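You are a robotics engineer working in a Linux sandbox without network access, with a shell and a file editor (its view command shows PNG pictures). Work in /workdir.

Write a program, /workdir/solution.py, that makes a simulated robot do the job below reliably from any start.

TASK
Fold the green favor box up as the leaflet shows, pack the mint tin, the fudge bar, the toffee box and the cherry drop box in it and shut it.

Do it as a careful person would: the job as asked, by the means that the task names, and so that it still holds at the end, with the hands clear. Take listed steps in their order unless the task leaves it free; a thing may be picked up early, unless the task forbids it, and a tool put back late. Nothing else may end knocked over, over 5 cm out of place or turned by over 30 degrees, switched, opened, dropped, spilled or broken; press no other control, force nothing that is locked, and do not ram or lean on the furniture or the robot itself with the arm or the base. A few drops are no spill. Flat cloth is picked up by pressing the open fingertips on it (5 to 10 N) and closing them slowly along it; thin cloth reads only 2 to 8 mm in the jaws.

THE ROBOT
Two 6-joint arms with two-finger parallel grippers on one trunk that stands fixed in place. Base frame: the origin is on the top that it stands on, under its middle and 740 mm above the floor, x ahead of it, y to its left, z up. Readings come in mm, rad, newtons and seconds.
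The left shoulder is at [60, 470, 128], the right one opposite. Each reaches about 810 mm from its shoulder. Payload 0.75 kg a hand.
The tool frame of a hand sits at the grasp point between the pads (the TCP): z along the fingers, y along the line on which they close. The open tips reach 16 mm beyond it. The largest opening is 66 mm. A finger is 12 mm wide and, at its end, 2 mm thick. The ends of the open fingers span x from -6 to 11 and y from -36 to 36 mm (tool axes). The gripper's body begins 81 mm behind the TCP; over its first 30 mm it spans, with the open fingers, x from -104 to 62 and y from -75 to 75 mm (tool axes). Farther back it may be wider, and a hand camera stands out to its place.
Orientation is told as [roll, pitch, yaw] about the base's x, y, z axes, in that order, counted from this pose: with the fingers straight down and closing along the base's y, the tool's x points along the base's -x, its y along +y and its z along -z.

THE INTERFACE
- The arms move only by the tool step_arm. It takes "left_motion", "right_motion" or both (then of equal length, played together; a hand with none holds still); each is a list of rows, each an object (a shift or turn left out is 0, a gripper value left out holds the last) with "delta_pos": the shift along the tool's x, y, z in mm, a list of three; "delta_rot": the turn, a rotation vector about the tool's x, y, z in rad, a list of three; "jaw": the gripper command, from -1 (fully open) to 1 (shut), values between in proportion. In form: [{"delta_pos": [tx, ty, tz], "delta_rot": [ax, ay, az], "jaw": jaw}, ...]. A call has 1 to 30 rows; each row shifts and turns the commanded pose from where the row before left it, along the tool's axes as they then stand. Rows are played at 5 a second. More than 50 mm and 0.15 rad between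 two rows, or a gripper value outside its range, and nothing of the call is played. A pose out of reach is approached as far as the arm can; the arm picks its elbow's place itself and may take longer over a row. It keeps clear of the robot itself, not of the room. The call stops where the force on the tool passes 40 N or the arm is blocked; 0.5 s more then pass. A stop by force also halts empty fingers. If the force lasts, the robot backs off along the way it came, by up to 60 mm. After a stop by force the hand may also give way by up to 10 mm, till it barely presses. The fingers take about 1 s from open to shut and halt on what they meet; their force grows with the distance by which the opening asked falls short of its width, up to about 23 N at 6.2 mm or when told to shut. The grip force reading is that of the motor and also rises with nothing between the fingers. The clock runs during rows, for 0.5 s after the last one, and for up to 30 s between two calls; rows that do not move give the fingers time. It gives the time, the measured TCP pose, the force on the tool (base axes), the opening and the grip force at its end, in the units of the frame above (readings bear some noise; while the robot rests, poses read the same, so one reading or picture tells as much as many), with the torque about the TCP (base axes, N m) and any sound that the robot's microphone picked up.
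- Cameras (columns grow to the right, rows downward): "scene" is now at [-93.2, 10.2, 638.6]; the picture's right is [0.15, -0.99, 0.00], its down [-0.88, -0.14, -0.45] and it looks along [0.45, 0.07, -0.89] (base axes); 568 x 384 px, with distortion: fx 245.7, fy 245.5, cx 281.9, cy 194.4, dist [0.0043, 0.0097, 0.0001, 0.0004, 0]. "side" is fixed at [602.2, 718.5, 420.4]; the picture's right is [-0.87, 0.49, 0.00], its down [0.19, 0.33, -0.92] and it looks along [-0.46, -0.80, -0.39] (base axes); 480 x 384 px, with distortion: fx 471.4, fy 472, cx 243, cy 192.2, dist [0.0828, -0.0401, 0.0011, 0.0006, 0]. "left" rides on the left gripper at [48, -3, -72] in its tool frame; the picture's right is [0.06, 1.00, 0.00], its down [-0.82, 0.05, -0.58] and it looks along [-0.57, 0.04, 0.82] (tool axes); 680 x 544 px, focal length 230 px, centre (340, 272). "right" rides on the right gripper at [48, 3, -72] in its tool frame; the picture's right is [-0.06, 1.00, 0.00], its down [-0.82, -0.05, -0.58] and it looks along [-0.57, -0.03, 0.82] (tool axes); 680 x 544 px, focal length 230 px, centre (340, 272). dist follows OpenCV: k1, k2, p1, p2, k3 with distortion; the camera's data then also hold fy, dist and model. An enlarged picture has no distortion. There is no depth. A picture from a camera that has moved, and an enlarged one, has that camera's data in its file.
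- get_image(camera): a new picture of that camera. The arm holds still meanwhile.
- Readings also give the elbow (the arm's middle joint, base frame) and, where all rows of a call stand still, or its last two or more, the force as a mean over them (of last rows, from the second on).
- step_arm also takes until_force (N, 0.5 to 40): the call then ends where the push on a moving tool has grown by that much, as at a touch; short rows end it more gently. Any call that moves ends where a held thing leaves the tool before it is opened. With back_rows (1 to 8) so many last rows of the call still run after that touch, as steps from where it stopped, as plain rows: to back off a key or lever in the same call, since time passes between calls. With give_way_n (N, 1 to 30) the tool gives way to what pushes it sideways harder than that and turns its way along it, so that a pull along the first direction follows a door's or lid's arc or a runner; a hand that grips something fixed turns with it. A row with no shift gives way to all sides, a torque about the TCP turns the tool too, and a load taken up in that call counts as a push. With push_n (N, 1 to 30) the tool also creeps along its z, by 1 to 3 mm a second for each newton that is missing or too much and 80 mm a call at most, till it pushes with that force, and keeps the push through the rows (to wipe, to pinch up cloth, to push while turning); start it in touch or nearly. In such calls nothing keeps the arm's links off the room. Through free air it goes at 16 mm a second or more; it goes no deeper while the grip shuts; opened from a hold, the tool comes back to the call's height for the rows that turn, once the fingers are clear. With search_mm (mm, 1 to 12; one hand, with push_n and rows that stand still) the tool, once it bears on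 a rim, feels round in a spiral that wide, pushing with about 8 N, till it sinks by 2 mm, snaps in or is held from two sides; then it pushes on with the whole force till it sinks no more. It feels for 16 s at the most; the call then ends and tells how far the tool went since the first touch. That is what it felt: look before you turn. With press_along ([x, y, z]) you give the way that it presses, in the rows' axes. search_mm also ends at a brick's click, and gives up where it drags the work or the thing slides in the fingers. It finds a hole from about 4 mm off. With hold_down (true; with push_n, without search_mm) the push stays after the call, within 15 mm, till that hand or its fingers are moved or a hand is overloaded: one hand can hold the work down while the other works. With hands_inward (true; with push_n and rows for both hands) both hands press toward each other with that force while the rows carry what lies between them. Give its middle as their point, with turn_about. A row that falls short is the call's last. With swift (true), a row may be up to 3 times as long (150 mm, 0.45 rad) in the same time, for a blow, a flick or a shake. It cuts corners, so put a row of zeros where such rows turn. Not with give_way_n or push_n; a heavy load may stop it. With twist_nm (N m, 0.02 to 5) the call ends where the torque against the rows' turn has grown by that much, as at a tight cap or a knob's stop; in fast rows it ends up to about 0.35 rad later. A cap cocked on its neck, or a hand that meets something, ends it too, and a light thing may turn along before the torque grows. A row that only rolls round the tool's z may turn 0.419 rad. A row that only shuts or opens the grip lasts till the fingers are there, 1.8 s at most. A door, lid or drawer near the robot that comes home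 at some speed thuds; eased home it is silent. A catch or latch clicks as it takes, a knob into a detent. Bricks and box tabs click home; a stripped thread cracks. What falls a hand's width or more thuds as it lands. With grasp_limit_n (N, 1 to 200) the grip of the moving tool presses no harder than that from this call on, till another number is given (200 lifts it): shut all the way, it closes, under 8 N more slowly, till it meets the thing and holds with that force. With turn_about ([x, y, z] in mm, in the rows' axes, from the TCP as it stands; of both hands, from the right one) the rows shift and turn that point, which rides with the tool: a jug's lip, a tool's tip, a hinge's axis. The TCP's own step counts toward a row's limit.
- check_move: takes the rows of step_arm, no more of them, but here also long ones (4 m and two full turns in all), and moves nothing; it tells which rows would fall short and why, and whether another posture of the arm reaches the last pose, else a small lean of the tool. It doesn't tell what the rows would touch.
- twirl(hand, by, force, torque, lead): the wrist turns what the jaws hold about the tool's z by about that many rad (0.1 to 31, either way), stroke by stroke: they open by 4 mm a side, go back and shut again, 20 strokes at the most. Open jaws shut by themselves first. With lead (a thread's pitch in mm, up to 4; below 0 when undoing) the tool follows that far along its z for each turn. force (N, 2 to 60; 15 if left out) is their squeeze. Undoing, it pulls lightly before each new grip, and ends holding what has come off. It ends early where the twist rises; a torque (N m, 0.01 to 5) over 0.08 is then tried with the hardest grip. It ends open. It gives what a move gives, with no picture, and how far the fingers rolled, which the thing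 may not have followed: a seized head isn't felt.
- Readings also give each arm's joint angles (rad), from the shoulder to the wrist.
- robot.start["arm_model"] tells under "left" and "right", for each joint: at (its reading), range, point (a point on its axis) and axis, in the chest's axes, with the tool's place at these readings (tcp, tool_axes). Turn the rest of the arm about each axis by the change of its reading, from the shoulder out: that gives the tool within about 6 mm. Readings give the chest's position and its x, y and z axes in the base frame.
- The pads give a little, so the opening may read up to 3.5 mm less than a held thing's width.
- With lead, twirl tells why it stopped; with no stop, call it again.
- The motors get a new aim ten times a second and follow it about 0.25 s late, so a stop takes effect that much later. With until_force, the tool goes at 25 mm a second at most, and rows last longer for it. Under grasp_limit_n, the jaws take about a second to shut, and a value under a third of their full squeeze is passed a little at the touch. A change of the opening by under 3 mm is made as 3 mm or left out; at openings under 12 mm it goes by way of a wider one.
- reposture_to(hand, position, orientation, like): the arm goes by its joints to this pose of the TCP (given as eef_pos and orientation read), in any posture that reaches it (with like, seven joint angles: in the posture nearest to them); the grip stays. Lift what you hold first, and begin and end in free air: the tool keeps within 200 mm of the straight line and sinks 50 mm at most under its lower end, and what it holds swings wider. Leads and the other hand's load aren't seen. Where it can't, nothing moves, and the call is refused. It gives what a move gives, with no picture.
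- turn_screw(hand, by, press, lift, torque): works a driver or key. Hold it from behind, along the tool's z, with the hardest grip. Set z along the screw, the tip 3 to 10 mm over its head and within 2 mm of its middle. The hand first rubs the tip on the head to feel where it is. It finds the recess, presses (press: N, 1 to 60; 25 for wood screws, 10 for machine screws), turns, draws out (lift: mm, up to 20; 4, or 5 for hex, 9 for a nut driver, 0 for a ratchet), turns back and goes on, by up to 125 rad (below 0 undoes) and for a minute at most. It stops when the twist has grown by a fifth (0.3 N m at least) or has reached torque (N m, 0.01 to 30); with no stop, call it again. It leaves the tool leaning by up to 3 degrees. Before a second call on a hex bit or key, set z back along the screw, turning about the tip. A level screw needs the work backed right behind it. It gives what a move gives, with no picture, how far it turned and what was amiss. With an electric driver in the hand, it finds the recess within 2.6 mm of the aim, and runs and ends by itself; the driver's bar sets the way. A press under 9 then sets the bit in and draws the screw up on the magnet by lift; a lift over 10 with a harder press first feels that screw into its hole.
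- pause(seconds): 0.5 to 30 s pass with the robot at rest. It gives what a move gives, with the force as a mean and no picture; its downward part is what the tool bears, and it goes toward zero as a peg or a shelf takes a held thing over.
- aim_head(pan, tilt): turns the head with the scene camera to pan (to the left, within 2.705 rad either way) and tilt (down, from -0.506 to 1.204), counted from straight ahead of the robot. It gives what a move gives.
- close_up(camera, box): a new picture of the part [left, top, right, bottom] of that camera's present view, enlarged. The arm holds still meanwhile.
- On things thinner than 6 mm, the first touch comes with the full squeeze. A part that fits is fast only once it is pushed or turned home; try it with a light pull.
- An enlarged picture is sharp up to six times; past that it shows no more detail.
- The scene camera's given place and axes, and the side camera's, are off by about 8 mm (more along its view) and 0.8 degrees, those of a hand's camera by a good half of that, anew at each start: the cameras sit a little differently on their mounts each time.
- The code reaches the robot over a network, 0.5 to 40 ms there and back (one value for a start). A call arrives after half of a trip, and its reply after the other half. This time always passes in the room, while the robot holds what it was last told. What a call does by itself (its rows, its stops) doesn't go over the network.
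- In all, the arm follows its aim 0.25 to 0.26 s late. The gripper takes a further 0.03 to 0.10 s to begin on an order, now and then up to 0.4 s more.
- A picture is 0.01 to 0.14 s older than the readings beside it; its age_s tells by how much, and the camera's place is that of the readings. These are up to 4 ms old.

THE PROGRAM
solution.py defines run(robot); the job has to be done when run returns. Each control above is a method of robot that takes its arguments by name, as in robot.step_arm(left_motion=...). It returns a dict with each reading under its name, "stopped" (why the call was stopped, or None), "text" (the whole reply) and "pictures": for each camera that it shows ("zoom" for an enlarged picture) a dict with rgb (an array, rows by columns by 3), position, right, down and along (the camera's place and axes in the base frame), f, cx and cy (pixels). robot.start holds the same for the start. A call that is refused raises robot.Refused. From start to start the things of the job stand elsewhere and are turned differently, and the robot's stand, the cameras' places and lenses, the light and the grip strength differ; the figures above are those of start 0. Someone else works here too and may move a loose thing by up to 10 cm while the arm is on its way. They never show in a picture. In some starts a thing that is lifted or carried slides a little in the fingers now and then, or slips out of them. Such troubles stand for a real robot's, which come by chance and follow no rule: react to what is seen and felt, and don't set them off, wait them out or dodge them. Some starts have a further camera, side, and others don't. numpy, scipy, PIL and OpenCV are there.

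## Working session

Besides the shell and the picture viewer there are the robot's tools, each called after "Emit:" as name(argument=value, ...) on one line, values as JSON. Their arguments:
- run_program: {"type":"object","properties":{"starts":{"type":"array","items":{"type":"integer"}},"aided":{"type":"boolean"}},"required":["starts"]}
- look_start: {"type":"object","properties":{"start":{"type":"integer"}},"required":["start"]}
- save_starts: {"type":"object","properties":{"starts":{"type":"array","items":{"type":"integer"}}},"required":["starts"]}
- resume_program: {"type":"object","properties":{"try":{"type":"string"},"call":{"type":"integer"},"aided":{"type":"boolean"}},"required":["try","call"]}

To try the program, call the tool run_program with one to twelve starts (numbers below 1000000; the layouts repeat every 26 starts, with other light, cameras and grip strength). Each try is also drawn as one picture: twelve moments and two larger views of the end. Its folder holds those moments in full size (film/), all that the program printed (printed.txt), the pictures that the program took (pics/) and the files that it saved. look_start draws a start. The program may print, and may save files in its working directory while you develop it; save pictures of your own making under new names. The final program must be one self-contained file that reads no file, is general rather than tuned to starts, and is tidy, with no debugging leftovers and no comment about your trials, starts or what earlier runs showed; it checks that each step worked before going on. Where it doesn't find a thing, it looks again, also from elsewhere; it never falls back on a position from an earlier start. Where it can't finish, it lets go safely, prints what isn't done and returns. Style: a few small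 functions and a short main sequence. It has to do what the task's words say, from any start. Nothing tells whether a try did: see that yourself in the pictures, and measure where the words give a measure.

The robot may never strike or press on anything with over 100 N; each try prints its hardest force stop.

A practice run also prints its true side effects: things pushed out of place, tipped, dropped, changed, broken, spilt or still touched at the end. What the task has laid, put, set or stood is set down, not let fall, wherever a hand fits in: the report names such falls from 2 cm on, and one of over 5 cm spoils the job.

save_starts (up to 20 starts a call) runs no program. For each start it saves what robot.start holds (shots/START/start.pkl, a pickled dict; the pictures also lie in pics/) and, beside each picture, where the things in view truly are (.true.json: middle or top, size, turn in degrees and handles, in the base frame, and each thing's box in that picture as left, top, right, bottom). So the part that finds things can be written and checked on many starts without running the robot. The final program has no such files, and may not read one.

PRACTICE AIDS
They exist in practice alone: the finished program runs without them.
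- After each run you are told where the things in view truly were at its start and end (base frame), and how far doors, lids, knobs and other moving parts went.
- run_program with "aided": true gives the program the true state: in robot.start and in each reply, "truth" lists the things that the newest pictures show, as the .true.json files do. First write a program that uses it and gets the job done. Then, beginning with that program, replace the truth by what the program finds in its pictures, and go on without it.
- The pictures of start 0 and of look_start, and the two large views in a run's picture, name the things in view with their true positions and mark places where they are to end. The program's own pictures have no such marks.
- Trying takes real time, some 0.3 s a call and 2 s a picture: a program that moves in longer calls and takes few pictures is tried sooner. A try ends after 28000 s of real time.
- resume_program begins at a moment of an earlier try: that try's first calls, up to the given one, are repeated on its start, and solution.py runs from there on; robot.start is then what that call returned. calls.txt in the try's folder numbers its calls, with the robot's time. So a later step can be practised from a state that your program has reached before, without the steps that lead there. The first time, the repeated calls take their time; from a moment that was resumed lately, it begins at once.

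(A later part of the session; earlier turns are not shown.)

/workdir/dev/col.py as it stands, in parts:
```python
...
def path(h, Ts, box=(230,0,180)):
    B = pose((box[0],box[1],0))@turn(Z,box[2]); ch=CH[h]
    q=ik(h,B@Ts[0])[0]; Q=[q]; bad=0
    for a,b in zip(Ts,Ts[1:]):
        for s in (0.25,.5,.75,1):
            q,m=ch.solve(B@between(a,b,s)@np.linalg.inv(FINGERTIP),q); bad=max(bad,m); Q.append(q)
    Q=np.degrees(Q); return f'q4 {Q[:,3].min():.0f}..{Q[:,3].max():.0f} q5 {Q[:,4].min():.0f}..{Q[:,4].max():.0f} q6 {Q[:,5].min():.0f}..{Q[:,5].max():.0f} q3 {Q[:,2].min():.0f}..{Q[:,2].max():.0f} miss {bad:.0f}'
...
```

View /workdir/tmp/v.png

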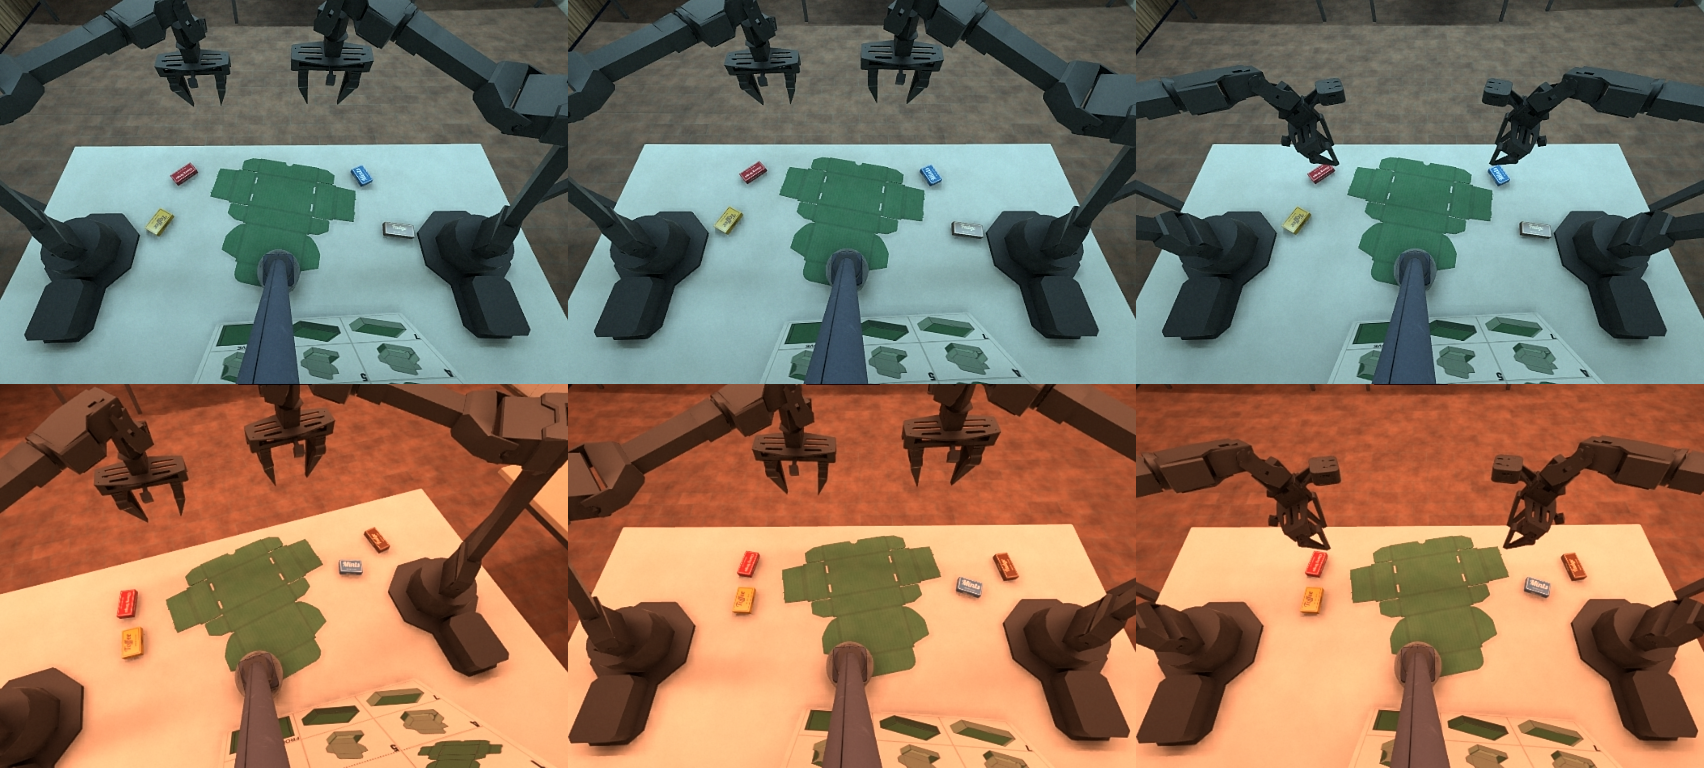

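```bash
cd /workdir && cat dev/p2_see.py
```

```text
# ---------------------------------------------------------------- seeing

class Picture:
    def __init__(self, data):
        self.rgb, self.focal = data['rgb'], data['f']
        self.centre = np.array([data['cx'], data['cy']]) - 0.5
        if 'dist' in data:
            lens = np.array([[self.focal, 0, self.centre[0]], [0, data['fy'], self.centre[1]], [0, 0, 1]])
            self.rgb = cv2.undistort(self.rgb, lens, np.array(data['dist'], float))
        axes = Rotation.from_matrix(np.c_[data['right'], data['down'], data['along']]).as_matrix()
        self.told = pose(data['position'], axes)
        colour = self.rgb.astype(np.float32)
        self.green = colour[..., 1] - colour[..., 0]
        self.light = colour.max(2)
        self.card = self.green > 0.13 * self.light + 4

    def project(self, camera, points):
        seen = (points - camera[:3, 3]) @ camera[:3, :3]
        return seen[..., :2] / np.maximum(seen[..., 2:], 1e-3) * self.focal + self.centre

    def patches(self, hues):
        """The convex outlines of the things whose hue against the table's white lies in a range: as far as
        that hue reaches, pale or vivid, and as far as their sharp edges do, since glare may bleach them."""
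        colour = cv2.GaussianBlur(self.rgb.astype(np.float32), (0, 0), 0.8)
        dimmest = colour.min(2)
        colour /= np.median(colour[dimmest >= np.percentile(dimmest, 85)], axis=0)
        red, green, blue = np.log(colour + 0.04).transpose(2, 0, 1)
        hue, vivid = np.degrees(np.arctan2(blue - green, red - green)), np.hypot(blue - green, red - green)
        tinted = ((hue - hues[0]) % 360 < hues[1] - hues[0]) & (colour.max(2) > 0.15)
        masks = [cv2.morphologyEx(np.uint8(tinted & (vivid > least)), cv2.MORPH_OPEN, np.ones((3, 3)))
                 for least in (0.07, 0.14, 0.3)]
        edges = cv2.Canny(np.uint8(np.clip(200 * colour, 0, 255)), 50, 100)
        for mask in (*masks, masks[0] | edges):
            mask = cv2.morphologyEx(mask, cv2.MORPH_CLOSE, np.ones((5, 5)))
            for patch in cv2.findContours(mask, cv2.RETR_EXTERNAL, cv2.CHAIN_APPROX_SIMPLE)[0]:
                if cv2.contourArea(patch) > 30:
                    hull = cv2.convexHull(patch)
                    within = cv2.fillConvexPoly(np.zeros_like(mask), hull, 1) > 0
                    if np.mean((tinted[within] - 0.5) * vivid[within] ** 2) > 0.005:
                        yield np.float32(hull[:, 0])


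def sample(image, pixels, outside=np.nan):
    return map_coordinates(image, [pixels[..., 1], pixels[..., 0]], order=1, cval=outside)


def normals(pixels, along, outward):
    """Unit normals in the picture of edges through pixels and along, pointing to outward's side."""
    normal = (along - pixels)[:, ::-1] * (1, -1)
    normal *= np.sign((normal * (outward - pixels)).sum(1))[:, None]
    return normal / (np.linalg.norm(normal, axis=1)[:, None] + 1e-9)


def steepest_fall(image, pixels, normal, reach):
    """How far along each normal the image falls most steeply, and how steeply per pixel."""
    steps = np.arange(-reach - 1, reach + 1.01, 0.5)
    profile = sample(gaussian_filter(image, max(0.7, reach / 10)), pixels[:, None] + normal[:, None] * steps[:, None])
    fall = np.nan_to_num(profile[:, :-2] - profile[:, 2:])
    k = (fall * np.exp(-0.5 * (steps[1:-1] / reach) ** 2))[:, 1:-1].argmax(1) + 1
    before, peak, after = (fall[np.arange(len(k)), k + d] for d in (-1, 0, 1))
    shift = np.clip(0.5 * (before - after) / np.minimum(before - 2 * peak + after, -1e-6), -1, 1)
    return steps[k + 1] + 0.5 * shift, peak * (peak >= np.maximum(before, after))


def finger_outline(gap):
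    """Points on the outline of the fingers' ends, and at each the way along it and the way out of the finger."""
    edges = np.diff(FINGER_END, axis=0)
    points = (FINGER_END[:-1] + np.linspace(0.15, 0.85, 12)[:, None, None] * edges).reshape(-1, 3) + (0, gap / 2, 0)
    along, outward = np.tile(edges / 20, (12, 1)), np.tile([(1, 0, 0), (0, -1, 0), (0, -1, 0)], (12, 1))
    return [np.vstack([a, a * (1, -1, 1)]) for a in (points, along, outward)]


class Belief:
    """A Kalman filter over the errors of the arms and the cameras, the box's pose and its fold angles."""

    def __init__(self, chains):
        spreads = {'scene': [6, 6, 6, 0.6, 0.6, 0.6], 'box': [0.01] * 6, 'folds': [0.01] * (len(NAMES) - 1),
                   'jitter': [0.01] * 6}
        for hand in HANDS:
            spreads.update({hand + ' joints': [1, 0.7, 0.7, 3, 3, 4], hand + ' base': [2, 2, 2, 0.4, 0.4, 0.4],
                            hand + ' tip': [1, 0.7, 1], hand + ' camera': [4, 4, 7, 0.4, 0.4, 0.4]})
        ends = np.cumsum([len(s) for s in spreads.values()])
        self.index = {key: np.arange(end - len(s), end) for (key, s), end in zip(spreads.items(), ends)}
        self.index.update({name: self.index['folds'][k:k + 1] for k, name in enumerate(NAMES[1:])})
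        self.spreads, self.chains = np.concatenate(list(spreads.values())), chains
        self.forget()

    def forget(self):
        self.x, self.P = np.zeros(len(self.spreads)), np.diag(self.spreads ** 2)

    def __getitem__(self, key):
        return self.x[self.index[key]]

    def reset(self, key, spread, value=None):
        """Forgets what is known of these numbers, down to the given spread."""
        i = self.index[key]
        self.P[i, :] = self.P[:, i] = 0
        self.P[i, i] = np.square(spread)
        if value is not None:
            self.x[i] = value

    def angles(self):
        return dict(zip(NAMES[1:], self['folds']))

    def box(self):
        x, y, z, roll, pitch, yaw = self['box']
        return pose((x, y, z)) @ turn(Z, yaw) @ turn((roll, pitch, 0), 1)

    def panels(self):
        return self.box() @ np.array(list(panel_poses(self.angles()).values()))

    def fingertip(self, hand, q):
        """The true pose of the middle between the fingers' ends at these motor angles."""
        chain = self.chains[hand]
        shoulder = pose(chain.points[1])
        tool = chain.forward(q + np.radians(self[hand + ' joints']))
        return (shoulder @ nudge(self[hand + ' base']) @ np.linalg.inv(shoulder) @ tool @ FINGERTIP
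                @ pose(self[hand + ' tip']))

    def slopes(self, function, keys):
        """The derivatives of a function of the state, by the state's numbers under these keys."""
        value = function()
        slopes = np.zeros(value.shape + self.x.shape)
        for i in np.concatenate([self.index[key] for key in keys]):
            self.x[i] += 0.01
            slopes[..., i] = (function() - value) / 0.01
            self.x[i] -= 0.01
        return slopes

    def fit(self, measure, reaches):
        """Updates the state from edges sought over ever shorter reaches (pixels); gives the share that fit.
        measure(reach) gives each edge's offset, its derivatives, and the number of edges sought."""
        start, knowledge = self.x.copy(), np.linalg.inv(self.P)
        for reach in reaches:
            offset, slopes, sought = measure(reach)
            step, trust = np.zeros_like(self.x), np.ones(len(offset))
            for _ in range(6):
                weighted = slopes.T * trust / max(1.5, reach / 2) ** 2
                total = knowledge + weighted @ slopes
                step = np.linalg.solve(total, weighted @ offset - knowledge @ (self.x - start))
                trust = 1 / (1 + ((offset - slopes @ step) / max(0.8, reach / 4)) ** 2) ** 2
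            self.x += step
        self.P = np.linalg.inv(total)
        return (np.abs(offset - slopes @ step) < 1.2).sum() / max(sought, 1)


class View:
    """A picture, and where its camera truly was as far as the belief knows."""

    def __init__(self, belief, data, arm=None):
        self.belief, self.picture, self.arm = belief, Picture(data), arm
        self.keys = ['scene', 'jitter']
        if arm:
            self.q, self.gap = arm.q.copy(), arm.gap
            self.keys = [arm.hand + part for part in (' joints', ' base', ' tip', ' camera')] + ['jitter']

    def mount(self):
        return self.arm.mount @ nudge(self.belief[self.arm.hand + ' camera'])

    def camera(self):
        if self.arm:
            camera = self.belief.fingertip(self.arm.hand, self.q) @ self.mount()
        else:
            camera = self.picture.told @ nudge(self.belief['scene'])
        return camera @ nudge(self.belief['jitter'])

    def outline(self):
        """The box's cut edges in sight: their numbers, a function for their pixels, and their normals."""
        poses, camera = self.belief.panels(), self.camera()
        T = poses[EDGE_PANEL]
        middle = np.einsum('nab,nb->na', T[:, :3, :3], EDGE_POINT) + T[:, :3, 3]
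        sight = camera[:3, 3] - middle
        facing = (sight * T[:, :3, 2]).sum(1) / np.linalg.norm(sight, axis=1)
        on_face = EDGE_POINT + np.outer(np.sign(facing) * CARD / 2, Z)

        def pixels(which, shift=0):
            moved = self.belief.panels()[EDGE_PANEL[which]]
            points = np.einsum('nab,nb->na', moved[:, :3, :3], (on_face + shift)[which]) + moved[:, :3, 3]
            return self.picture.project(self.camera(), points)

        every = np.arange(len(middle))
        inward = middle + T[:, :3, 2] * (np.sign(facing) * CARD / 2)[:, None] \
            - np.einsum('nab,nb->na', T[:, :3, :3], EDGE_NORMAL)
        shown = (np.abs(facing) > 0.15) & (-sight @ camera[:3, 2] > 20)
        shown &= ~hidden(inward, EDGE_PANEL, camera[:3, 3], poses)
        shown &= np.isfinite(sample(self.picture.green, pixels(every))) & ~(EDGE_SLIT & (middle[:, 2] < 8))
        which = every[shown]
        normal = normals(pixels(which), pixels(which, np.cross(EDGE_NORMAL, Z)), pixels(which, EDGE_NORMAL))
        return which, lambda: pixels(which), normal

    def box_edges(self, reach):
        picture = self.picture
        _, locate, normal = self.outline()
        pixels = locate()
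        offset, fall = steepest_fall(picture.green, pixels, normal, reach)
        found = pixels + normal * offset[:, None]
        on_card = sample(picture.green, found - 2.5 * normal, 0) > 12
        good = on_card & (fall > 5 / max(1, reach / 7))
        if reach > 4:
            good &= sample(picture.light, found + 5 * normal, 0) > 75
        slopes = self.belief.slopes(lambda: (locate() * normal).sum(1), self.keys + ['box', 'folds'])
        return offset[good], slopes[good], (sample(picture.green, pixels - 2.5 * normal, 0) > 12).sum()

    def finger_edges(self, reach):
        points, along, outward = finger_outline(self.gap)

        def locate(shift=0):
            return self.picture.project(self.mount(), points + shift)

        normal = normals(locate(), locate(along), locate(outward))
        offset, fall = steepest_fall(-np.sqrt(self.picture.light), locate(), normal, reach)
        slopes = self.belief.slopes(lambda: (locate() * normal).sum(1), [self.arm.hand + ' camera'])
        return 2 * offset[fall > 0.4], 2 * slopes[fall > 0.4], len(points)

    def search_fingers(self):
        """Shifts the camera on its mount to where the fingers' outline is darkest within and lightest outside."""
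        points, _, outward = finger_outline(self.gap)
        mount, light = self.arm.mount, gaussian_filter(np.log(self.picture.light + 10), 1)
        shifts = np.mgrid[-13.5:14:1.5, -13.5:14:1.5, -25.5:26:1.5].reshape(3, -1).T
        seen = points - (shifts @ mount[:3, :3].T)[:, None]
        outside, within = (sample(light, self.picture.project(mount, seen + side * outward), 0) for side in (1, -1))
        contrast = np.clip(outside - within, -0.4, 0.4).mean(1)
        self.belief.x[self.belief.index[self.arm.hand + ' camera'][:3]] = shifts[contrast.argmax()]

    def search_box(self):
        """Steps each loose number of the box to where its shape covers the most green and the least ground.
        Gives how much of the green in sight that explains."""
        belief, picture, camera = self.belief, self.picture, self.camera()
        pixels = np.indices(picture.card.shape)[::-1].reshape(2, -1).T
        x, y, _ = self.on_plane(pixels, 0).T.reshape(3, *picture.card.shape)
        leaflet, trunk = x < -50, (x < 70) & (np.abs(y) < 55)
        evidence = np.where(picture.card, 1, -1 * (picture.light > 75)) * ~(leaflet | trunk)
        doubt = 25 * (picture.focal / np.linalg.norm(camera[:3, 3] - belief.box()[:3, 3])) ** 2
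        start, spread = belief.x.copy(), np.sqrt(np.diag(belief.P))

        def cover():
            shape = np.zeros(evidence.shape, np.uint8)
            for T, outline in zip(belief.panels(), OUTLINES):
                cv2.fillPoly(shape, [np.int32(16 * picture.project(camera, apply(T, outline)))], 1, shift=4)
            return (evidence * shape).sum()

        def merit(i, value):
            belief.x[i] = value
            return cover() - doubt * abs(value - start[i]) / spread[i]

        loose = [i for i in np.r_[belief.index['box'], belief.index['folds']] if spread[i] > 3]
        for reach in (3, 2, 1, 0.5, 0.2):
            for i in loose:
                belief.x[i] = max(belief.x[i] + spread[i] * np.linspace(-reach, reach, 13), key=lambda v: merit(i, v))
        belief.P[loose, loose] = 9
        return cover() / max((evidence > 0).sum(), 1)

    def fit_box(self, reaches):
        self.belief.reset('jitter', [0.4, 0.4, 0.4, 0.15, 0.15, 0.15] if self.arm else [0.2] * 3 + [0.02] * 3, 0)
        return self.belief.fit(self.box_edges, reaches)

    def on_plane(self, pixels, height):
        camera, picture = self.camera(), self.picture
        rays = np.c_[(pixels - picture.centre) / picture.focal, np.ones(len(pixels))] @ camera[:3, :3].T
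        return camera[:3, 3] + rays * ((height - camera[2, 3]) / rays[:, 2])[:, None]

    def from_above(self, image, frame, size, step):
        """The image laid onto the plane z = 0 of a frame: rows run along its x, columns along its y."""
        x, y = np.meshgrid(*(np.arange(-s, s + step / 2, step) for s in size), indexing='ij')
        pixels = self.picture.project(self.camera(), apply(frame, np.stack([x, y, 0 * x], -1))).astype(np.float32)
        return cv2.remap(image, pixels[..., 0], pixels[..., 1], cv2.INTER_LINEAR)


def find_blank(view):
    """Where the flat blank lies (x, y, yaw), from its green shape, and how well that matches."""
    table = view.from_above(np.float32(view.picture.card), pose((200, 0, CARD)), (520, 580), 4)
    best = (0, None)
    for yaw in np.arange(-70, 71, 2):
        turned = cv2.getRotationMatrix2D((280, 240), -yaw, 0.25) + ((0, 0, -208), (0, 0, -168))
        shape = cv2.warpAffine(np.float32(PANEL_MAP >= 0), turned, (145, 145)).T
        _, score, _, (column, row) = cv2.minMaxLoc(cv2.matchTemplate(table, shape, cv2.TM_CCOEFF_NORMED))
        if score > best[0]:
            best = (score, (4 * (row + 72) - 320, 4 * (column + 72) - 580, yaw))
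    return best


def find_sweet(view, name, allowed, heights=(0, SWEET_HEIGHT)):
    """How well the best patch of a sweet's colour matches its shape between two heights (0 to 1), and its place."""
    camera, best = view.camera(), (0, None)

    def mismatch(place, patch):
        shape = cv2.convexHull(np.float32(view.picture.project(camera, sweet_corners(name, place, heights))))
        shared = cv2.intersectConvexConvex(shape, patch)[0]
        return 1 - shared / (cv2.contourArea(shape) + cv2.contourArea(patch) - shared)

    for patch in view.picture.patches(SWEETS[name][2]):
        flat = np.float32(view.on_plane(patch, heights[1] - 3)[:, :2])
        middle = (flat.min(0) + flat.max(0)) / 2
        if not (600 < cv2.contourArea(flat) < 9000 and allowed(middle)):
            continue
        start = min(([*middle, bearing] for bearing in range(0, 180, 10)), key=lambda place: mismatch(place, patch))
        fit = minimize(mismatch, start, (patch,), 'Nelder-Mead',
                       options={'initial_simplex': start + 5 * np.eye(4, 3), 'xatol': 0.1, 'fatol': 1e-3})
        best = max(best, (1 - fit.fun, fit.x), key=lambda found: found[0])
    return best


def find_edge(view, middle, bearing, size):
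    """Where the table ends along a bearing, within a strip about a point."""
    frame = pose((*middle, 0)) @ turn(Z, bearing)
    table = view.from_above(np.float32(view.picture.rgb[..., 2]), frame, size, 2)
    fall = np.median((table[:-4] - table[4:]) / (table[:-4] + table[4:] + 1), axis=1)
    return apply(frame, (4 - size[0] + 2 * fall.argmax(), 0, 0))
```

Emit:
save_starts(starts=[79,81,800001,800002,800003,800004,800005,800006,800007,800008,800009,800010,800011,800012,800013,800014,800015,800016,800017,800018])

```text
shots/79: start.pkl, pics/000_scene.true.json, pics/000_right.true.json, pics/000_left.true.json, pics/000_side.true.json
shots/81: start.pkl, pics/000_scene.true.json, pics/000_right.true.json, pics/000_left.true.json, pics/000_side.true.json
shots/800001: start.pkl, pics/000_scene.true.json, pics/000_right.true.json, pics/000_left.true.json, pics/000_side.true.json
shots/800002: start.pkl, pics/000_scene.true.json, pics/000_right.true.json, pics/000_left.true.json, pics/000_side.true.json
shots/800003: start.pkl, pics/000_scene.true.json, pics/000_right.true.json, pics/000_left.true.json, pics/000_side.true.json
shots/800004: start.pkl, pics/000_scene.true.json, pics/000_right.true.json, pics/000_left.true.json, pics/000_side.true.json
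shots/800005: start.pkl, pics/000_scene.true.json, pics/000_right.true.json, pics/000_left.true.json, pics/000_side.true.json
shots/800006: start.pkl, pics/000_scene.true.json, pics/000_right.true.json, pics/000_left.true.json, pics/000_side.true.json
shots/800007: start.pkl, pics/000_scene.true.json, pics/000_right.true.json, pics/000_left.true.json, pics/000_side.true.json
shots/800008: start.pkl, pics/000_scene.true.json, pics/000_right.true.json, pics/000_left.true.json, pics/000_side.true.json
shots/800009: start.pkl, pics/000_scene.true.json, pics/000_right.true.json, pics/000_left.true.json, pics/000_side.true.json
shots/800010: start.pkl, pics/000_scene.true.json, pics/000_right.true.json, pics/000_left.true.json, pics/000_side.true.json
shots/800011: start.pkl, pics/000_scene.true.json, pics/000_right.true.json, pics/000_left.true.json, pics/000_side.true.json
shots/800012: start.pkl, pics/000_scene.true.json, pics/000_right.true.json, pics/000_left.true.json, pics/000_side.true.json
shots/800013: start.pkl, pics/000_scene.true.json, pics/000_right.true.json, pics/000_left.true.json, pics/000_side.true.json
shots/800014: start.pkl, pics/000_scene.true.json, pics/000_right.true.json, pics/000_left.true.json, pics/000_side.true.json
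shots/800015: start.pkl, pics/000_scene.true.json, pics/000_right.true.json, pics/000_left.true.json, pics/000_side.true.json
shots/800016: start.pkl, pics/000_scene.true.json, pics/000_right.true.json, pics/000_left.true.json, pics/000_side.true.json
shots/800017: start.pkl, pics/000_scene.true.json, pics/000_right.true.json, pics/000_left.true.json, pics/000_side.true.json
shots/800018: start.pkl, pics/000_scene.true.json, pics/000_right.true.json, pics/000_left.true.json, pics/000_side.true.json
```

```bash
cd /workdir && ls shots | tr '\n' ' '; grep -n "\.green\|\.light\|\.card\b\|\.rgb\|patches" dev/p[0-9]_*.py | cut -c1-190
```

```text
0 1 10 11 12 13 14 15 16 17 18 19 2 20 21 22 23 24 25 3 4 5 6 7 79 8 800001 800002 800003 800004 800005 800006 800007 800008 800009 800010 800011 800012 800013 800014 800015 800016 800017 800018 81 9 900001 900002 900003 900004 900005 900006 900007 900008 900009 900010 900011 900012 900013 900014 900015 900016 900017 900018 900019 900020 dev/p2_see.py:7:        self.rgb, self.focal = data['rgb'], data['f']
dev/p2_see.py:11:            self.rgb = cv2.undistort(self.rgb, lens, np.array(data['dist'], float))
dev/p2_see.py:14:        colour = self.rgb.astype(np.float32)
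dev/p2_see.py:15:        self.green = colour[..., 1] - colour[..., 0]
dev/p2_see.py:16:        self.light = colour.max(2)
dev/p2_see.py:17:        self.card = self.green > 0.13 * self.light + 4
dev/p2_see.py:23:    def patches(self, hues):
dev/p2_see.py:26:        colour = cv2.GaussianBlur(self.rgb.astype(np.float32), (0, 0), 0.8)
dev/p2_see.py:188:        shown &= np.isfinite(sample(self.picture.green, pixels(every))) & ~(EDGE_SLIT & (middle[:, 2] < 8))
dev/p2_see.py:197:        offset, fall = steepest_fall(picture.green, pixels, normal, reach)
dev/p2_see.py:199:        on_card = sample(picture.green, found - 2.5 * normal, 0) > 12
dev/p2_see.py:202:            good &= sample(picture.light, found + 5 * normal, 0) > 75
dev/p2_see.py:204:        return offset[good], slopes[good], (sample(picture.green, pixels - 2.5 * normal, 0) > 12).sum()
dev/p2_see.py:213:        offset, fall = steepest_fall(-np.sqrt(self.picture.light), locate(), normal, reach)
dev/p2_see.py:220:        mount, light = self.arm.mount, gaussian_filter(np.log(self.picture.light + 10), 1)
dev/p2_see.py:231:        pixels = np.indices(picture.card.shape)[::-1].reshape(2, -1).T
dev/p2_see.py:232:        x, y, _ = self.on_plane(pixels, 0).T.reshape(3, *picture.card.shape)
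dev/p2_see.py:234:        evidence = np.where(picture.card, 1, -1 * (picture.light > 75)) * ~(leaflet | trunk)
dev/p2_see.py:273:    table = view.from_above(np.float32(view.picture.card), pose((200, 0, CARD)), (520, 580), 4)
dev/p2_see.py:293:    for patch in view.picture.patches(SWEETS[name][2]):
dev/p2_see.py:308:    table = view.from_above(np.float32(view.picture.rgb[..., 2]), frame, size, 2)
dev/p3_move.py:204:        size = np.array(self.scene.rgb.shape[1::-1])
```

Emit:
save_starts(starts=[1001,1002,1003,1004,1005,1006,1007,1008,1009,1010,1011,1012,1013,1014,1015,1016,1017,1018,1019,1020])

```text
shots/1001: start.pkl, pics/000_scene.true.json, pics/000_right.true.json, pics/000_left.true.json, pics/000_side.true.json
shots/1002: start.pkl, pics/000_scene.true.json, pics/000_right.true.json, pics/000_left.true.json, pics/000_side.true.json
shots/1003: start.pkl, pics/000_scene.true.json, pics/000_right.true.json, pics/000_left.true.json, pics/000_side.true.json
shots/1004: start.pkl, pics/000_scene.true.json, pics/000_right.true.json, pics/000_left.true.json, pics/000_side.true.json
shots/1005: start.pkl, pics/000_scene.true.json, pics/000_right.true.json, pics/000_left.true.json, pics/000_side.true.json
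shots/1006: start.pkl, pics/000_scene.true.json, pics/000_right.true.json, pics/000_left.true.json, pics/000_side.true.json
shots/1007: start.pkl, pics/000_scene.true.json, pics/000_right.true.json, pics/000_left.true.json, pics/000_side.true.json
shots/1008: start.pkl, pics/000_scene.true.json, pics/000_right.true.json, pics/000_left.true.json, pics/000_side.true.json
shots/1009: start.pkl, pics/000_scene.true.json, pics/000_right.true.json, pics/000_left.true.json, pics/000_side.true.json
shots/1010: start.pkl, pics/000_scene.true.json, pics/000_right.true.json, pics/000_left.true.json, pics/000_side.true.json
shots/1011: start.pkl, pics/000_scene.true.json, pics/000_right.true.json, pics/000_left.true.json, pics/000_side.true.json
shots/1012: start.pkl, pics/000_scene.true.json, pics/000_right.true.json, pics/000_left.true.json, pics/000_side.true.json
shots/1013: start.pkl, pics/000_scene.true.json, pics/000_right.true.json, pics/000_left.true.json, pics/000_side.true.json
shots/1014: start.pkl, pics/000_scene.true.json, pics/000_right.true.json, pics/000_left.true.json, pics/000_side.true.json
shots/1015: start.pkl, pics/000_scene.true.json, pics/000_right.true.json, pics/000_left.true.json, pics/000_side.true.json
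shots/1016: start.pkl, pics/000_scene.true.json, pics/000_right.true.json, pics/000_left.true.json, pics/000_side.true.json
shots/1017: start.pkl, pics/000_scene.true.json, pics/000_right.true.json, pics/000_left.true.json, pics/000_side.true.json
shots/1018: start.pkl, pics/000_scene.true.json, pics/000_right.true.json, pics/000_left.true.json, pics/000_side.true.json
shots/1019: start.pkl, pics/000_scene.true.json, pics/000_right.true.json, pics/000_left.true.json, pics/000_side.true.json
shots/1020: start.pkl, pics/000_scene.true.json, pics/000_right.true.json, pics/000_left.true.json, pics/000_side.true.json
```

Emit:
save_starts(starts=[1021,1022,1023,1024,1025,1026,1027,1028,1029,1030,1031,1032,1033,1034,1035,1036,1037,1038,1039,1040])

```text
shots/1021: start.pkl, pics/000_scene.true.json, pics/000_right.true.json, pics/000_left.true.json, pics/000_side.true.json
shots/1022: start.pkl, pics/000_scene.true.json, pics/000_right.true.json, pics/000_left.true.json, pics/000_side.true.json
shots/1023: start.pkl, pics/000_scene.true.json, pics/000_right.true.json, pics/000_left.true.json, pics/000_side.true.json
shots/1024: start.pkl, pics/000_scene.true.json, pics/000_right.true.json, pics/000_left.true.json, pics/000_side.true.json
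shots/1025: start.pkl, pics/000_scene.true.json, pics/000_right.true.json, pics/000_left.true.json, pics/000_side.true.json
shots/1026: start.pkl, pics/000_scene.true.json, pics/000_right.true.json, pics/000_left.true.json, pics/000_side.true.json
shots/1027: start.pkl, pics/000_scene.true.json, pics/000_right.true.json, pics/000_left.true.json, pics/000_side.true.json
shots/1028: start.pkl, pics/000_scene.true.json, pics/000_right.true.json, pics/000_left.true.json, pics/000_side.true.json
shots/1029: start.pkl, pics/000_scene.true.json, pics/000_right.true.json, pics/000_left.true.json, pics/000_side.true.json
shots/1030: start.pkl, pics/000_scene.true.json, pics/000_right.true.json, pics/000_left.true.json, pics/000_side.true.json
shots/1031: start.pkl, pics/000_scene.true.json, pics/000_right.true.json, pics/000_left.true.json, pics/000_side.true.json
shots/1032: start.pkl, pics/000_scene.true.json, pics/000_right.true.json, pics/000_left.true.json, pics/000_side.true.json
shots/1033: start.pkl, pics/000_scene.true.json, pics/000_right.true.json, pics/000_left.true.json, pics/000_side.true.json
shots/1034: start.pkl, pics/000_scene.true.json, pics/000_right.true.json, pics/000_left.true.json, pics/000_side.true.json
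shots/1035: start.pkl, pics/000_scene.true.json, pics/000_right.true.json, pics/000_left.true.json, pics/000_side.true.json
shots/1036: start.pkl, pics/000_scene.true.json, pics/000_right.true.json, pics/000_left.true.json, pics/000_side.true.json
shots/1037: start.pkl, pics/000_scene.true.json, pics/000_right.true.json, pics/000_left.true.json, pics/000_side.true.json
shots/1038: start.pkl, pics/000_scene.true.json, pics/000_right.true.json, pics/000_left.true.json, pics/000_side.true.json
shots/1039: start.pkl, pics/000_scene.true.json, pics/000_right.true.json, pics/000_left.true.json, pics/000_side.true.json
shots/1040: start.pkl, pics/000_scene.true.json, pics/000_right.true.json, pics/000_left.true.json, pics/000_side.true.json
```

```bash
cd /workdir && cat > dev/sheet.py <<'E'
import cv2,glob,numpy as np,sys,os
def sheet(files, labels, w=190, n=10, out='tmp/v.png'):
    ims=[]
    for f,l in zip(files,labels):
        im=cv2.imread(f) if isinstance(f,str) else f
        im=cv2.resize(im,(w,int(w*.7)),interpolation=cv2.INTER_AREA); cv2.putText(im,str(l),(2,12),0,.4,(255,255,255),1); ims.append(im)
    ims+= [0*ims[0]]*(-len(ims)%n)
    cv2.imwrite(out,np.vstack([np.hstack(ims[i:i+n]) for i in range(0,len(ims),n)]))
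E
python3 - <<'E'
import sys; sys.path.insert(0,'dev')
from sheet import *
S=[s for s in sorted(map(int,os.listdir('shots'))) if s>25]
sheet([f'shots/{s}/pics/000_scene.png' for s in S],S)
E
```

```text
(no output)
```

View /workdir/tmp/v.png

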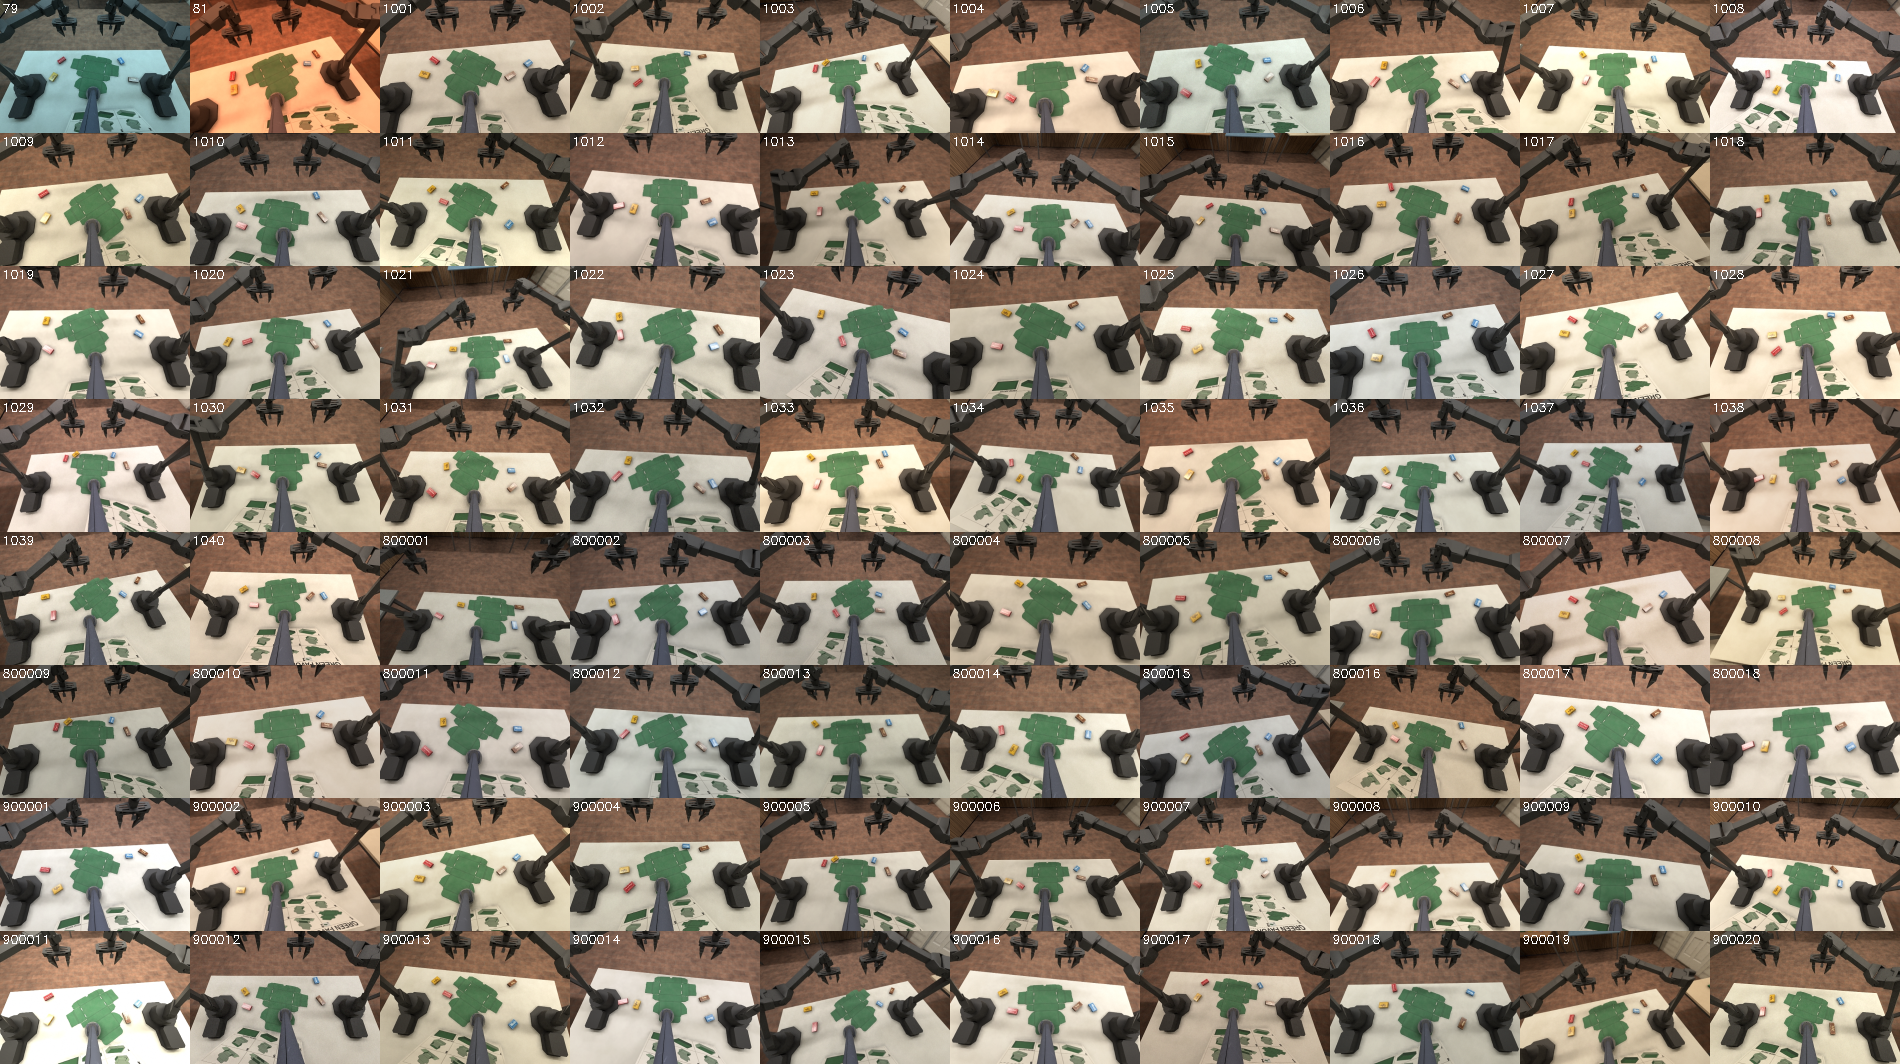

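```bash
cd /workdir && python3 - <<'E'
import sys; sys.path.insert(0,'dev')
from sheet import *
import pickle
S=sorted(map(int,os.listdir('shots')))
np.set_printoptions(precision=2,suppress=True,linewidth=200)
for cam in ('scene','left','right','side'):
    W=[]
    for s in S:
        f=f'shots/{s}/pics/000_{cam}.png'
        if not os.path.exists(f): continue
        c=cv2.imread(f)[...,::-1].astype(float); d=c.min(2); w=np.median(c[d>=np.percentile(d,88)],axis=0)
        W.append([s,*w,np.log(w[0]/w[1]),np.log(w[2]/w[1])])
    W=np.array(W); print(cam,len(W),'G pct',np.percentile(W[:,2],[0,5,50,95,100]),'R/G',np.percentile(W[:,4],[0,5,50,95,100]),'B/G',np.percentile(W[:,5],[0,5,50,95,100]))
    z=np.hypot(W[:,4]-np.median(W[:,4]),W[:,5]-np.median(W[:,5]))
    for r in W[np.argsort(-z)[:4]]: print('   ',int(r[0]),r[1:])
    print('    dark',[(int(r[0]),int(r[2])) for r in W[np.argsort(W[:,2])[:4]]])
sheet([f'shots/{s}/pics/000_{c}.png' for s in (79,81,800001,1033) for c in ('scene','left','right','side')],[f'{s} {c}' for s in (79,81,800001,1033) for c in ('scene','left','right','side')],w=400,n=4)
E
```

```text
scene 106 G pct [178.   189.75 219.   249.75 255.  ] R/G [-0.22 -0.01  0.04  0.09  0.23] B/G [-0.34 -0.15 -0.09 -0.03  0.02]
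    81 [255.   203.   144.     0.23  -0.34]
    79 [165.   206.   210.    -0.22   0.02]
    18 [209.   224.   214.    -0.07  -0.05]
    1 [240.   219.   183.     0.09  -0.18]
    dark [(14, 178), (800009, 182), (8, 186), (19, 187)]
left 106 G pct [183.   192.   221.   253.75 255.  ] R/G [-0.04 -0.    0.04  0.09  0.13] B/G [-0.19 -0.16 -0.09 -0.01  0.  ]
    4 [244.   214.   177.     0.13  -0.19]
    1033 [255. 255. 255.   0.   0.]
    1028 [255. 255. 255.   0.   0.]
    19 [215.   219.   216.    -0.02  -0.01]
    dark [(800009, 183), (800012, 184), (13, 187), (8, 187)]
right 106 G pct [157.   190.25 222.   253.75 255.  ] R/G [-0.04  0.    0.04  0.09  0.21] B/G [-0.2  -0.16 -0.1  -0.02  0.  ]
    1018 [219.   177.   145.     0.21  -0.2 ]
    20 [248.   217.   184.     0.13  -0.16]
    6 [239.   248.   243.    -0.04  -0.02]
    800010 [255. 255. 255.   0.   0.]
    dark [(14, 157), (8, 173), (1018, 177), (800016, 181)]
side 106 G pct [173.   190.25 214.   249.75 255.  ] R/G [-0.06 -0.01  0.04  0.09  0.13] B/G [-0.21 -0.15 -0.09 -0.02  0.  ]
    900019 [255.   229.   186.     0.11  -0.21]
    1009 [227.   200.   166.     0.13  -0.19]
    14 [230.   201.   170.     0.13  -0.17]
    1036 [191.   203.   194.    -0.06  -0.05]
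    dark [(900018, 173), (1013, 180), (1040, 182), (900009, 186)]
```

View /workdir/tmp/v.png

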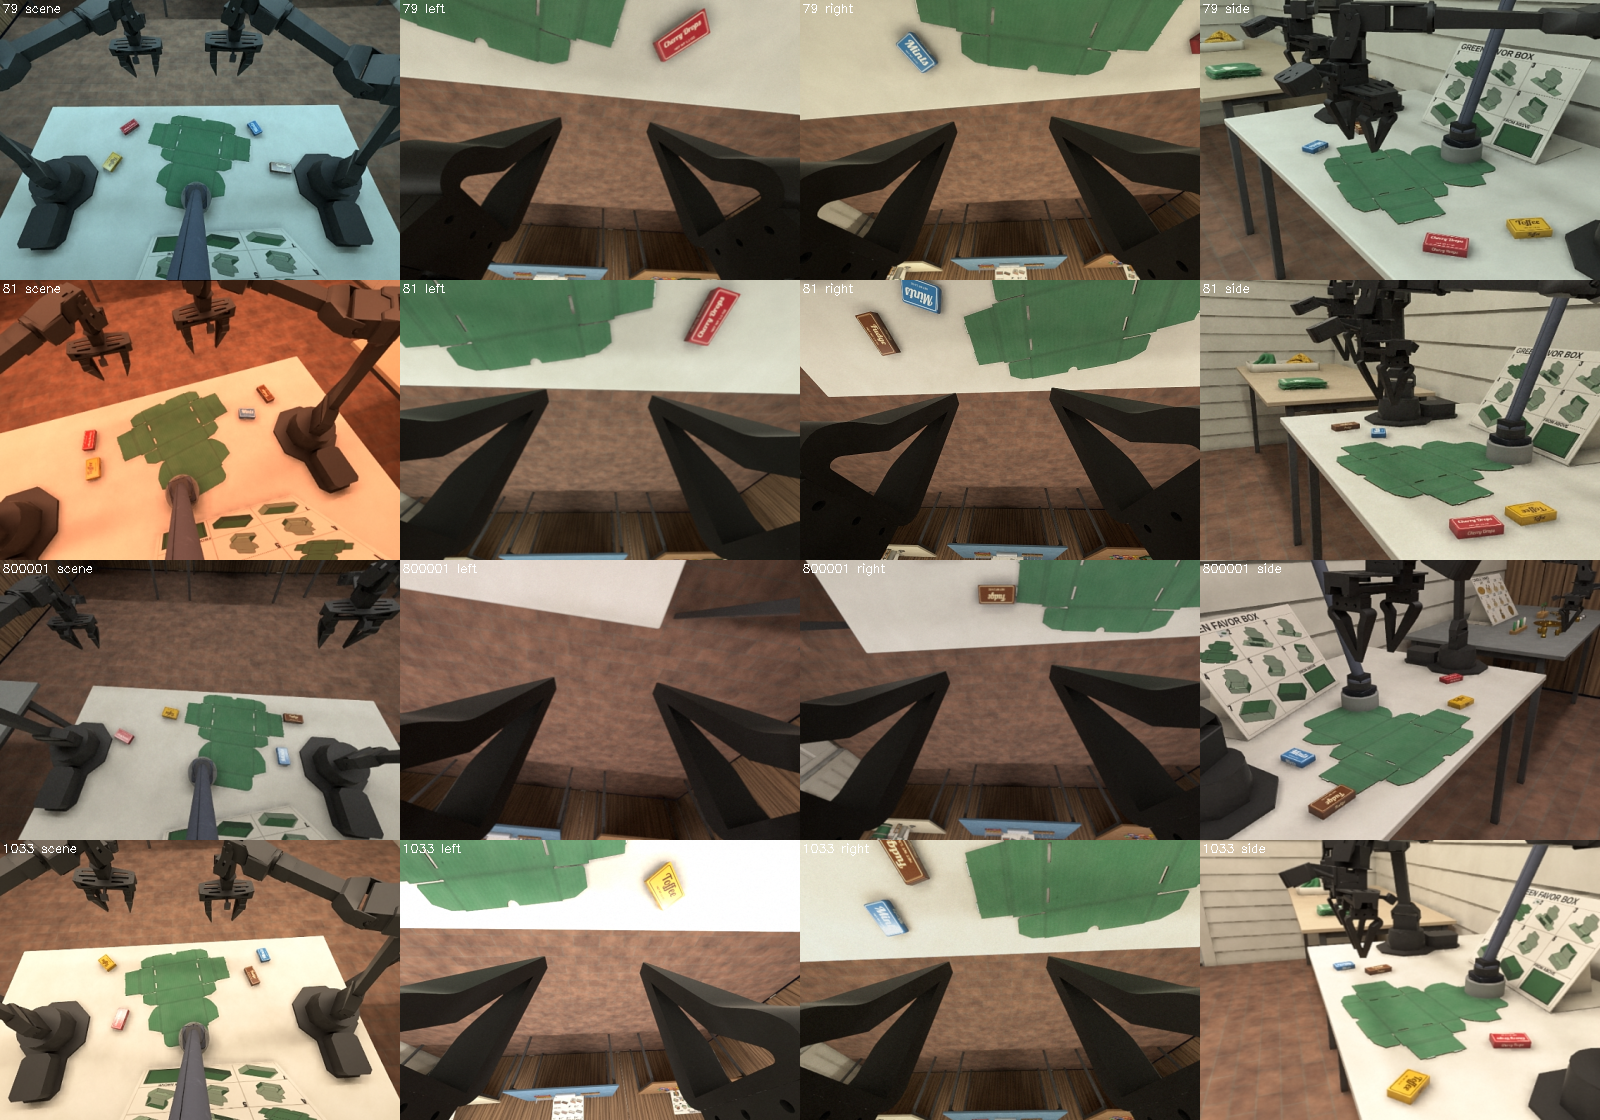

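```bash
cd /workdir && cat > tmp/wb.py <<'E'
import sys; sys.path.insert(0,'dev')
from sheet import *
np.set_printoptions(precision=2,suppress=True,linewidth=200)
def card_colour(rgb):
    colour = cv2.GaussianBlur(rgb.astype(np.float32), (0, 0), 2)
    greenness = np.log((colour[..., 1] + 15) ** 2 / (colour[..., 0] + 15) / (colour[..., 2] + 15))
    m = greenness > np.percentile(greenness, 99) - 0.2
    return np.median(colour[m], axis=0), m
def white(rgb):
    c=rgb.astype(float); d=c.min(2); return np.median(c[d>=np.percentile(d,88)],axis=0)
if __name__=='__main__':
  S=sorted(map(int,os.listdir('shots')))
  sets={'scene':[(s,f'shots/{s}/pics/000_scene.png') for s in S]}
  for cam in ('left','right'):
    sets[cam]=[(d[5:],sorted(glob.glob(d+f'/pics/*_{cam}.png'))[1]) for d in sorted(glob.glob('runs/0[78]*_start*')) if len(glob.glob(d+f'/pics/*_{cam}.png'))>8 and os.path.exists(d+'/pics/002_scene.png')]
  for cam,L in sets.items():
    W=[]
    for s,f in L:
        rgb=cv2.imread(f)[...,::-1]; c,m=card_colour(rgb); w=white(rgb)
        W.append([*c,np.log(c[0]/c[1]),np.log(c[2]/c[1]),m.mean(),*w,*np.log(w/c)])
    W=np.array(W); print(cam,len(W), L[0][1]); print(np.percentile(W,[0,5,50,95,100],axis=0))
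    ok=W[:,6:9].max(1)<250
    print('  table after balance: R/G, B/G spread',np.std(W[ok,9]-W[ok,10]).round(3),np.std(W[ok,11]-W[ok,10]).round(3),'before',np.std(np.log(W[ok,6]/W[ok,7])).round(3),np.std(np.log(W[ok,8]/W[ok,7])).round(3))
    for (s,f),r in zip(L,W):
        if s in (79,81,18,1): print('   ',s,r)
  d='runs/080_start80'
  for cam in ('left','scene'):
    print(cam,[ (f[-13:-9],card_colour(cv2.imread(f)[...,::-1])[0].round().tolist(),white(cv2.imread(f)[...,::-1]).tolist()) for f in sorted(glob.glob(d+f'/pics/*_{cam}.png'))[:7]])
E
python3 tmp/wb.py
```

```text
scene 106 shots/0/pics/000_scene.png
[[ 54.85  94.29  56.73  -0.7   -0.64   0.04 165.   178.   144.     0.77   0.38   0.73]
 [ 66.34 101.17  69.27  -0.45  -0.42   0.04 191.75 189.75 169.25   0.93   0.55   0.82]
 [ 81.38 119.61  83.07  -0.38  -0.35   0.06 228.5  219.   196.5    1.03   0.61   0.87]
 [100.56 143.47 100.46  -0.32  -0.28   0.08 255.   249.75 233.5    1.1    0.67   0.93]
 [117.83 173.76 123.29   0.05  -0.23   0.08 255.   255.   255.     1.12   0.69   0.94]]
  table after balance: R/G, B/G spread 0.015 0.012 before 0.04 0.037
    1 [ 85.15 117.71  75.59  -0.32  -0.44   0.05 240.   219.   183.     1.04   0.62   0.88]
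    18 [ 72.31 120.42  90.32  -0.51  -0.29   0.05 209.   224.   214.     1.06   0.62   0.86]
    79 [ 54.85 110.29  87.72  -0.7   -0.23   0.05 165.   206.   210.     1.1    0.62   0.87]
    81 [112.91 107.31  56.73   0.05  -0.64   0.07 255.   203.   144.     0.81   0.64   0.93]
left 46 runs/073_start44/pics/005_left.png
[[ 59.39  89.13  60.36  -0.49  -0.42   0.05 180.   171.   153.     0.85   0.48   0.78]
 [ 62.82  92.83  67.28  -0.44  -0.41   0.05 191.75 181.25 164.5    0.92   0.52   0.81]
 [ 81.44 119.62  85.89  -0.38  -0.36   0.12 235.   224.5  206.     1.05   0.63   0.9 ]
 [100.85 149.19 101.52  -0.32  -0.28   0.19 255.   254.   245.75   1.12   0.68   0.95]
 [108.63 156.65 111.17  -0.3   -0.25   0.2  255.   255.   254.     1.29   0.83   1.07]]
  table after balance: R/G, B/G spread 0.019 0.02 before 0.032 0.032
right 48 runs/073_start44/pics/006_right.png
[[ 64.07  95.96  68.82  -0.45  -0.43   0.05 197.   191.   171.     0.73   0.31   0.54]
 [ 68.42 100.64  70.54  -0.42  -0.4    0.07 202.35 194.   174.7    0.84   0.43   0.7 ]
 [ 85.94 125.54  88.2   -0.37  -0.35   0.13 233.   219.   200.     1.03   0.62   0.89]
 [103.86 149.21 103.14  -0.33  -0.29   0.24 255.   255.   246.6    1.13   0.7    0.96]
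 [109.67 152.86 107.97  -0.3   -0.25   0.25 255.   255.   255.     1.15   0.73   0.99]]
  table after balance: R/G, B/G spread 0.015 0.013 before 0.029 0.032
left [('/000', [62.0, 91.0, 65.0], [193.0, 184.0, 170.0]), ('/005', [64.0, 95.0, 68.0], [180.0, 171.0, 157.0]), ('/008', [69.0, 103.0, 73.0], [186.0, 176.0, 162.0]), ('/012', [60.0, 90.0, 64.0], [174.0, 165.0, 152.0]), ('/016', [65.0, 96.0, 69.0], [189.0, 181.0, 167.0]), ('/019', [77.0, 114.0, 82.0], [210.0, 202.0, 187.0]), ('/023', [68.0, 101.0, 72.0], [208.0, 200.0, 184.0])]
scene [('000_', [77.0, 107.0, 73.0], [224.0, 203.0, 179.0]), ('002_', [76.0, 106.0, 72.0], [224.0, 203.0, 179.0]), ('004_', [78.0, 108.0, 74.0], [222.0, 202.0, 178.0]), ('026_', [76.0, 105.0, 72.0], [222.0, 202.0, 179.0])]
```

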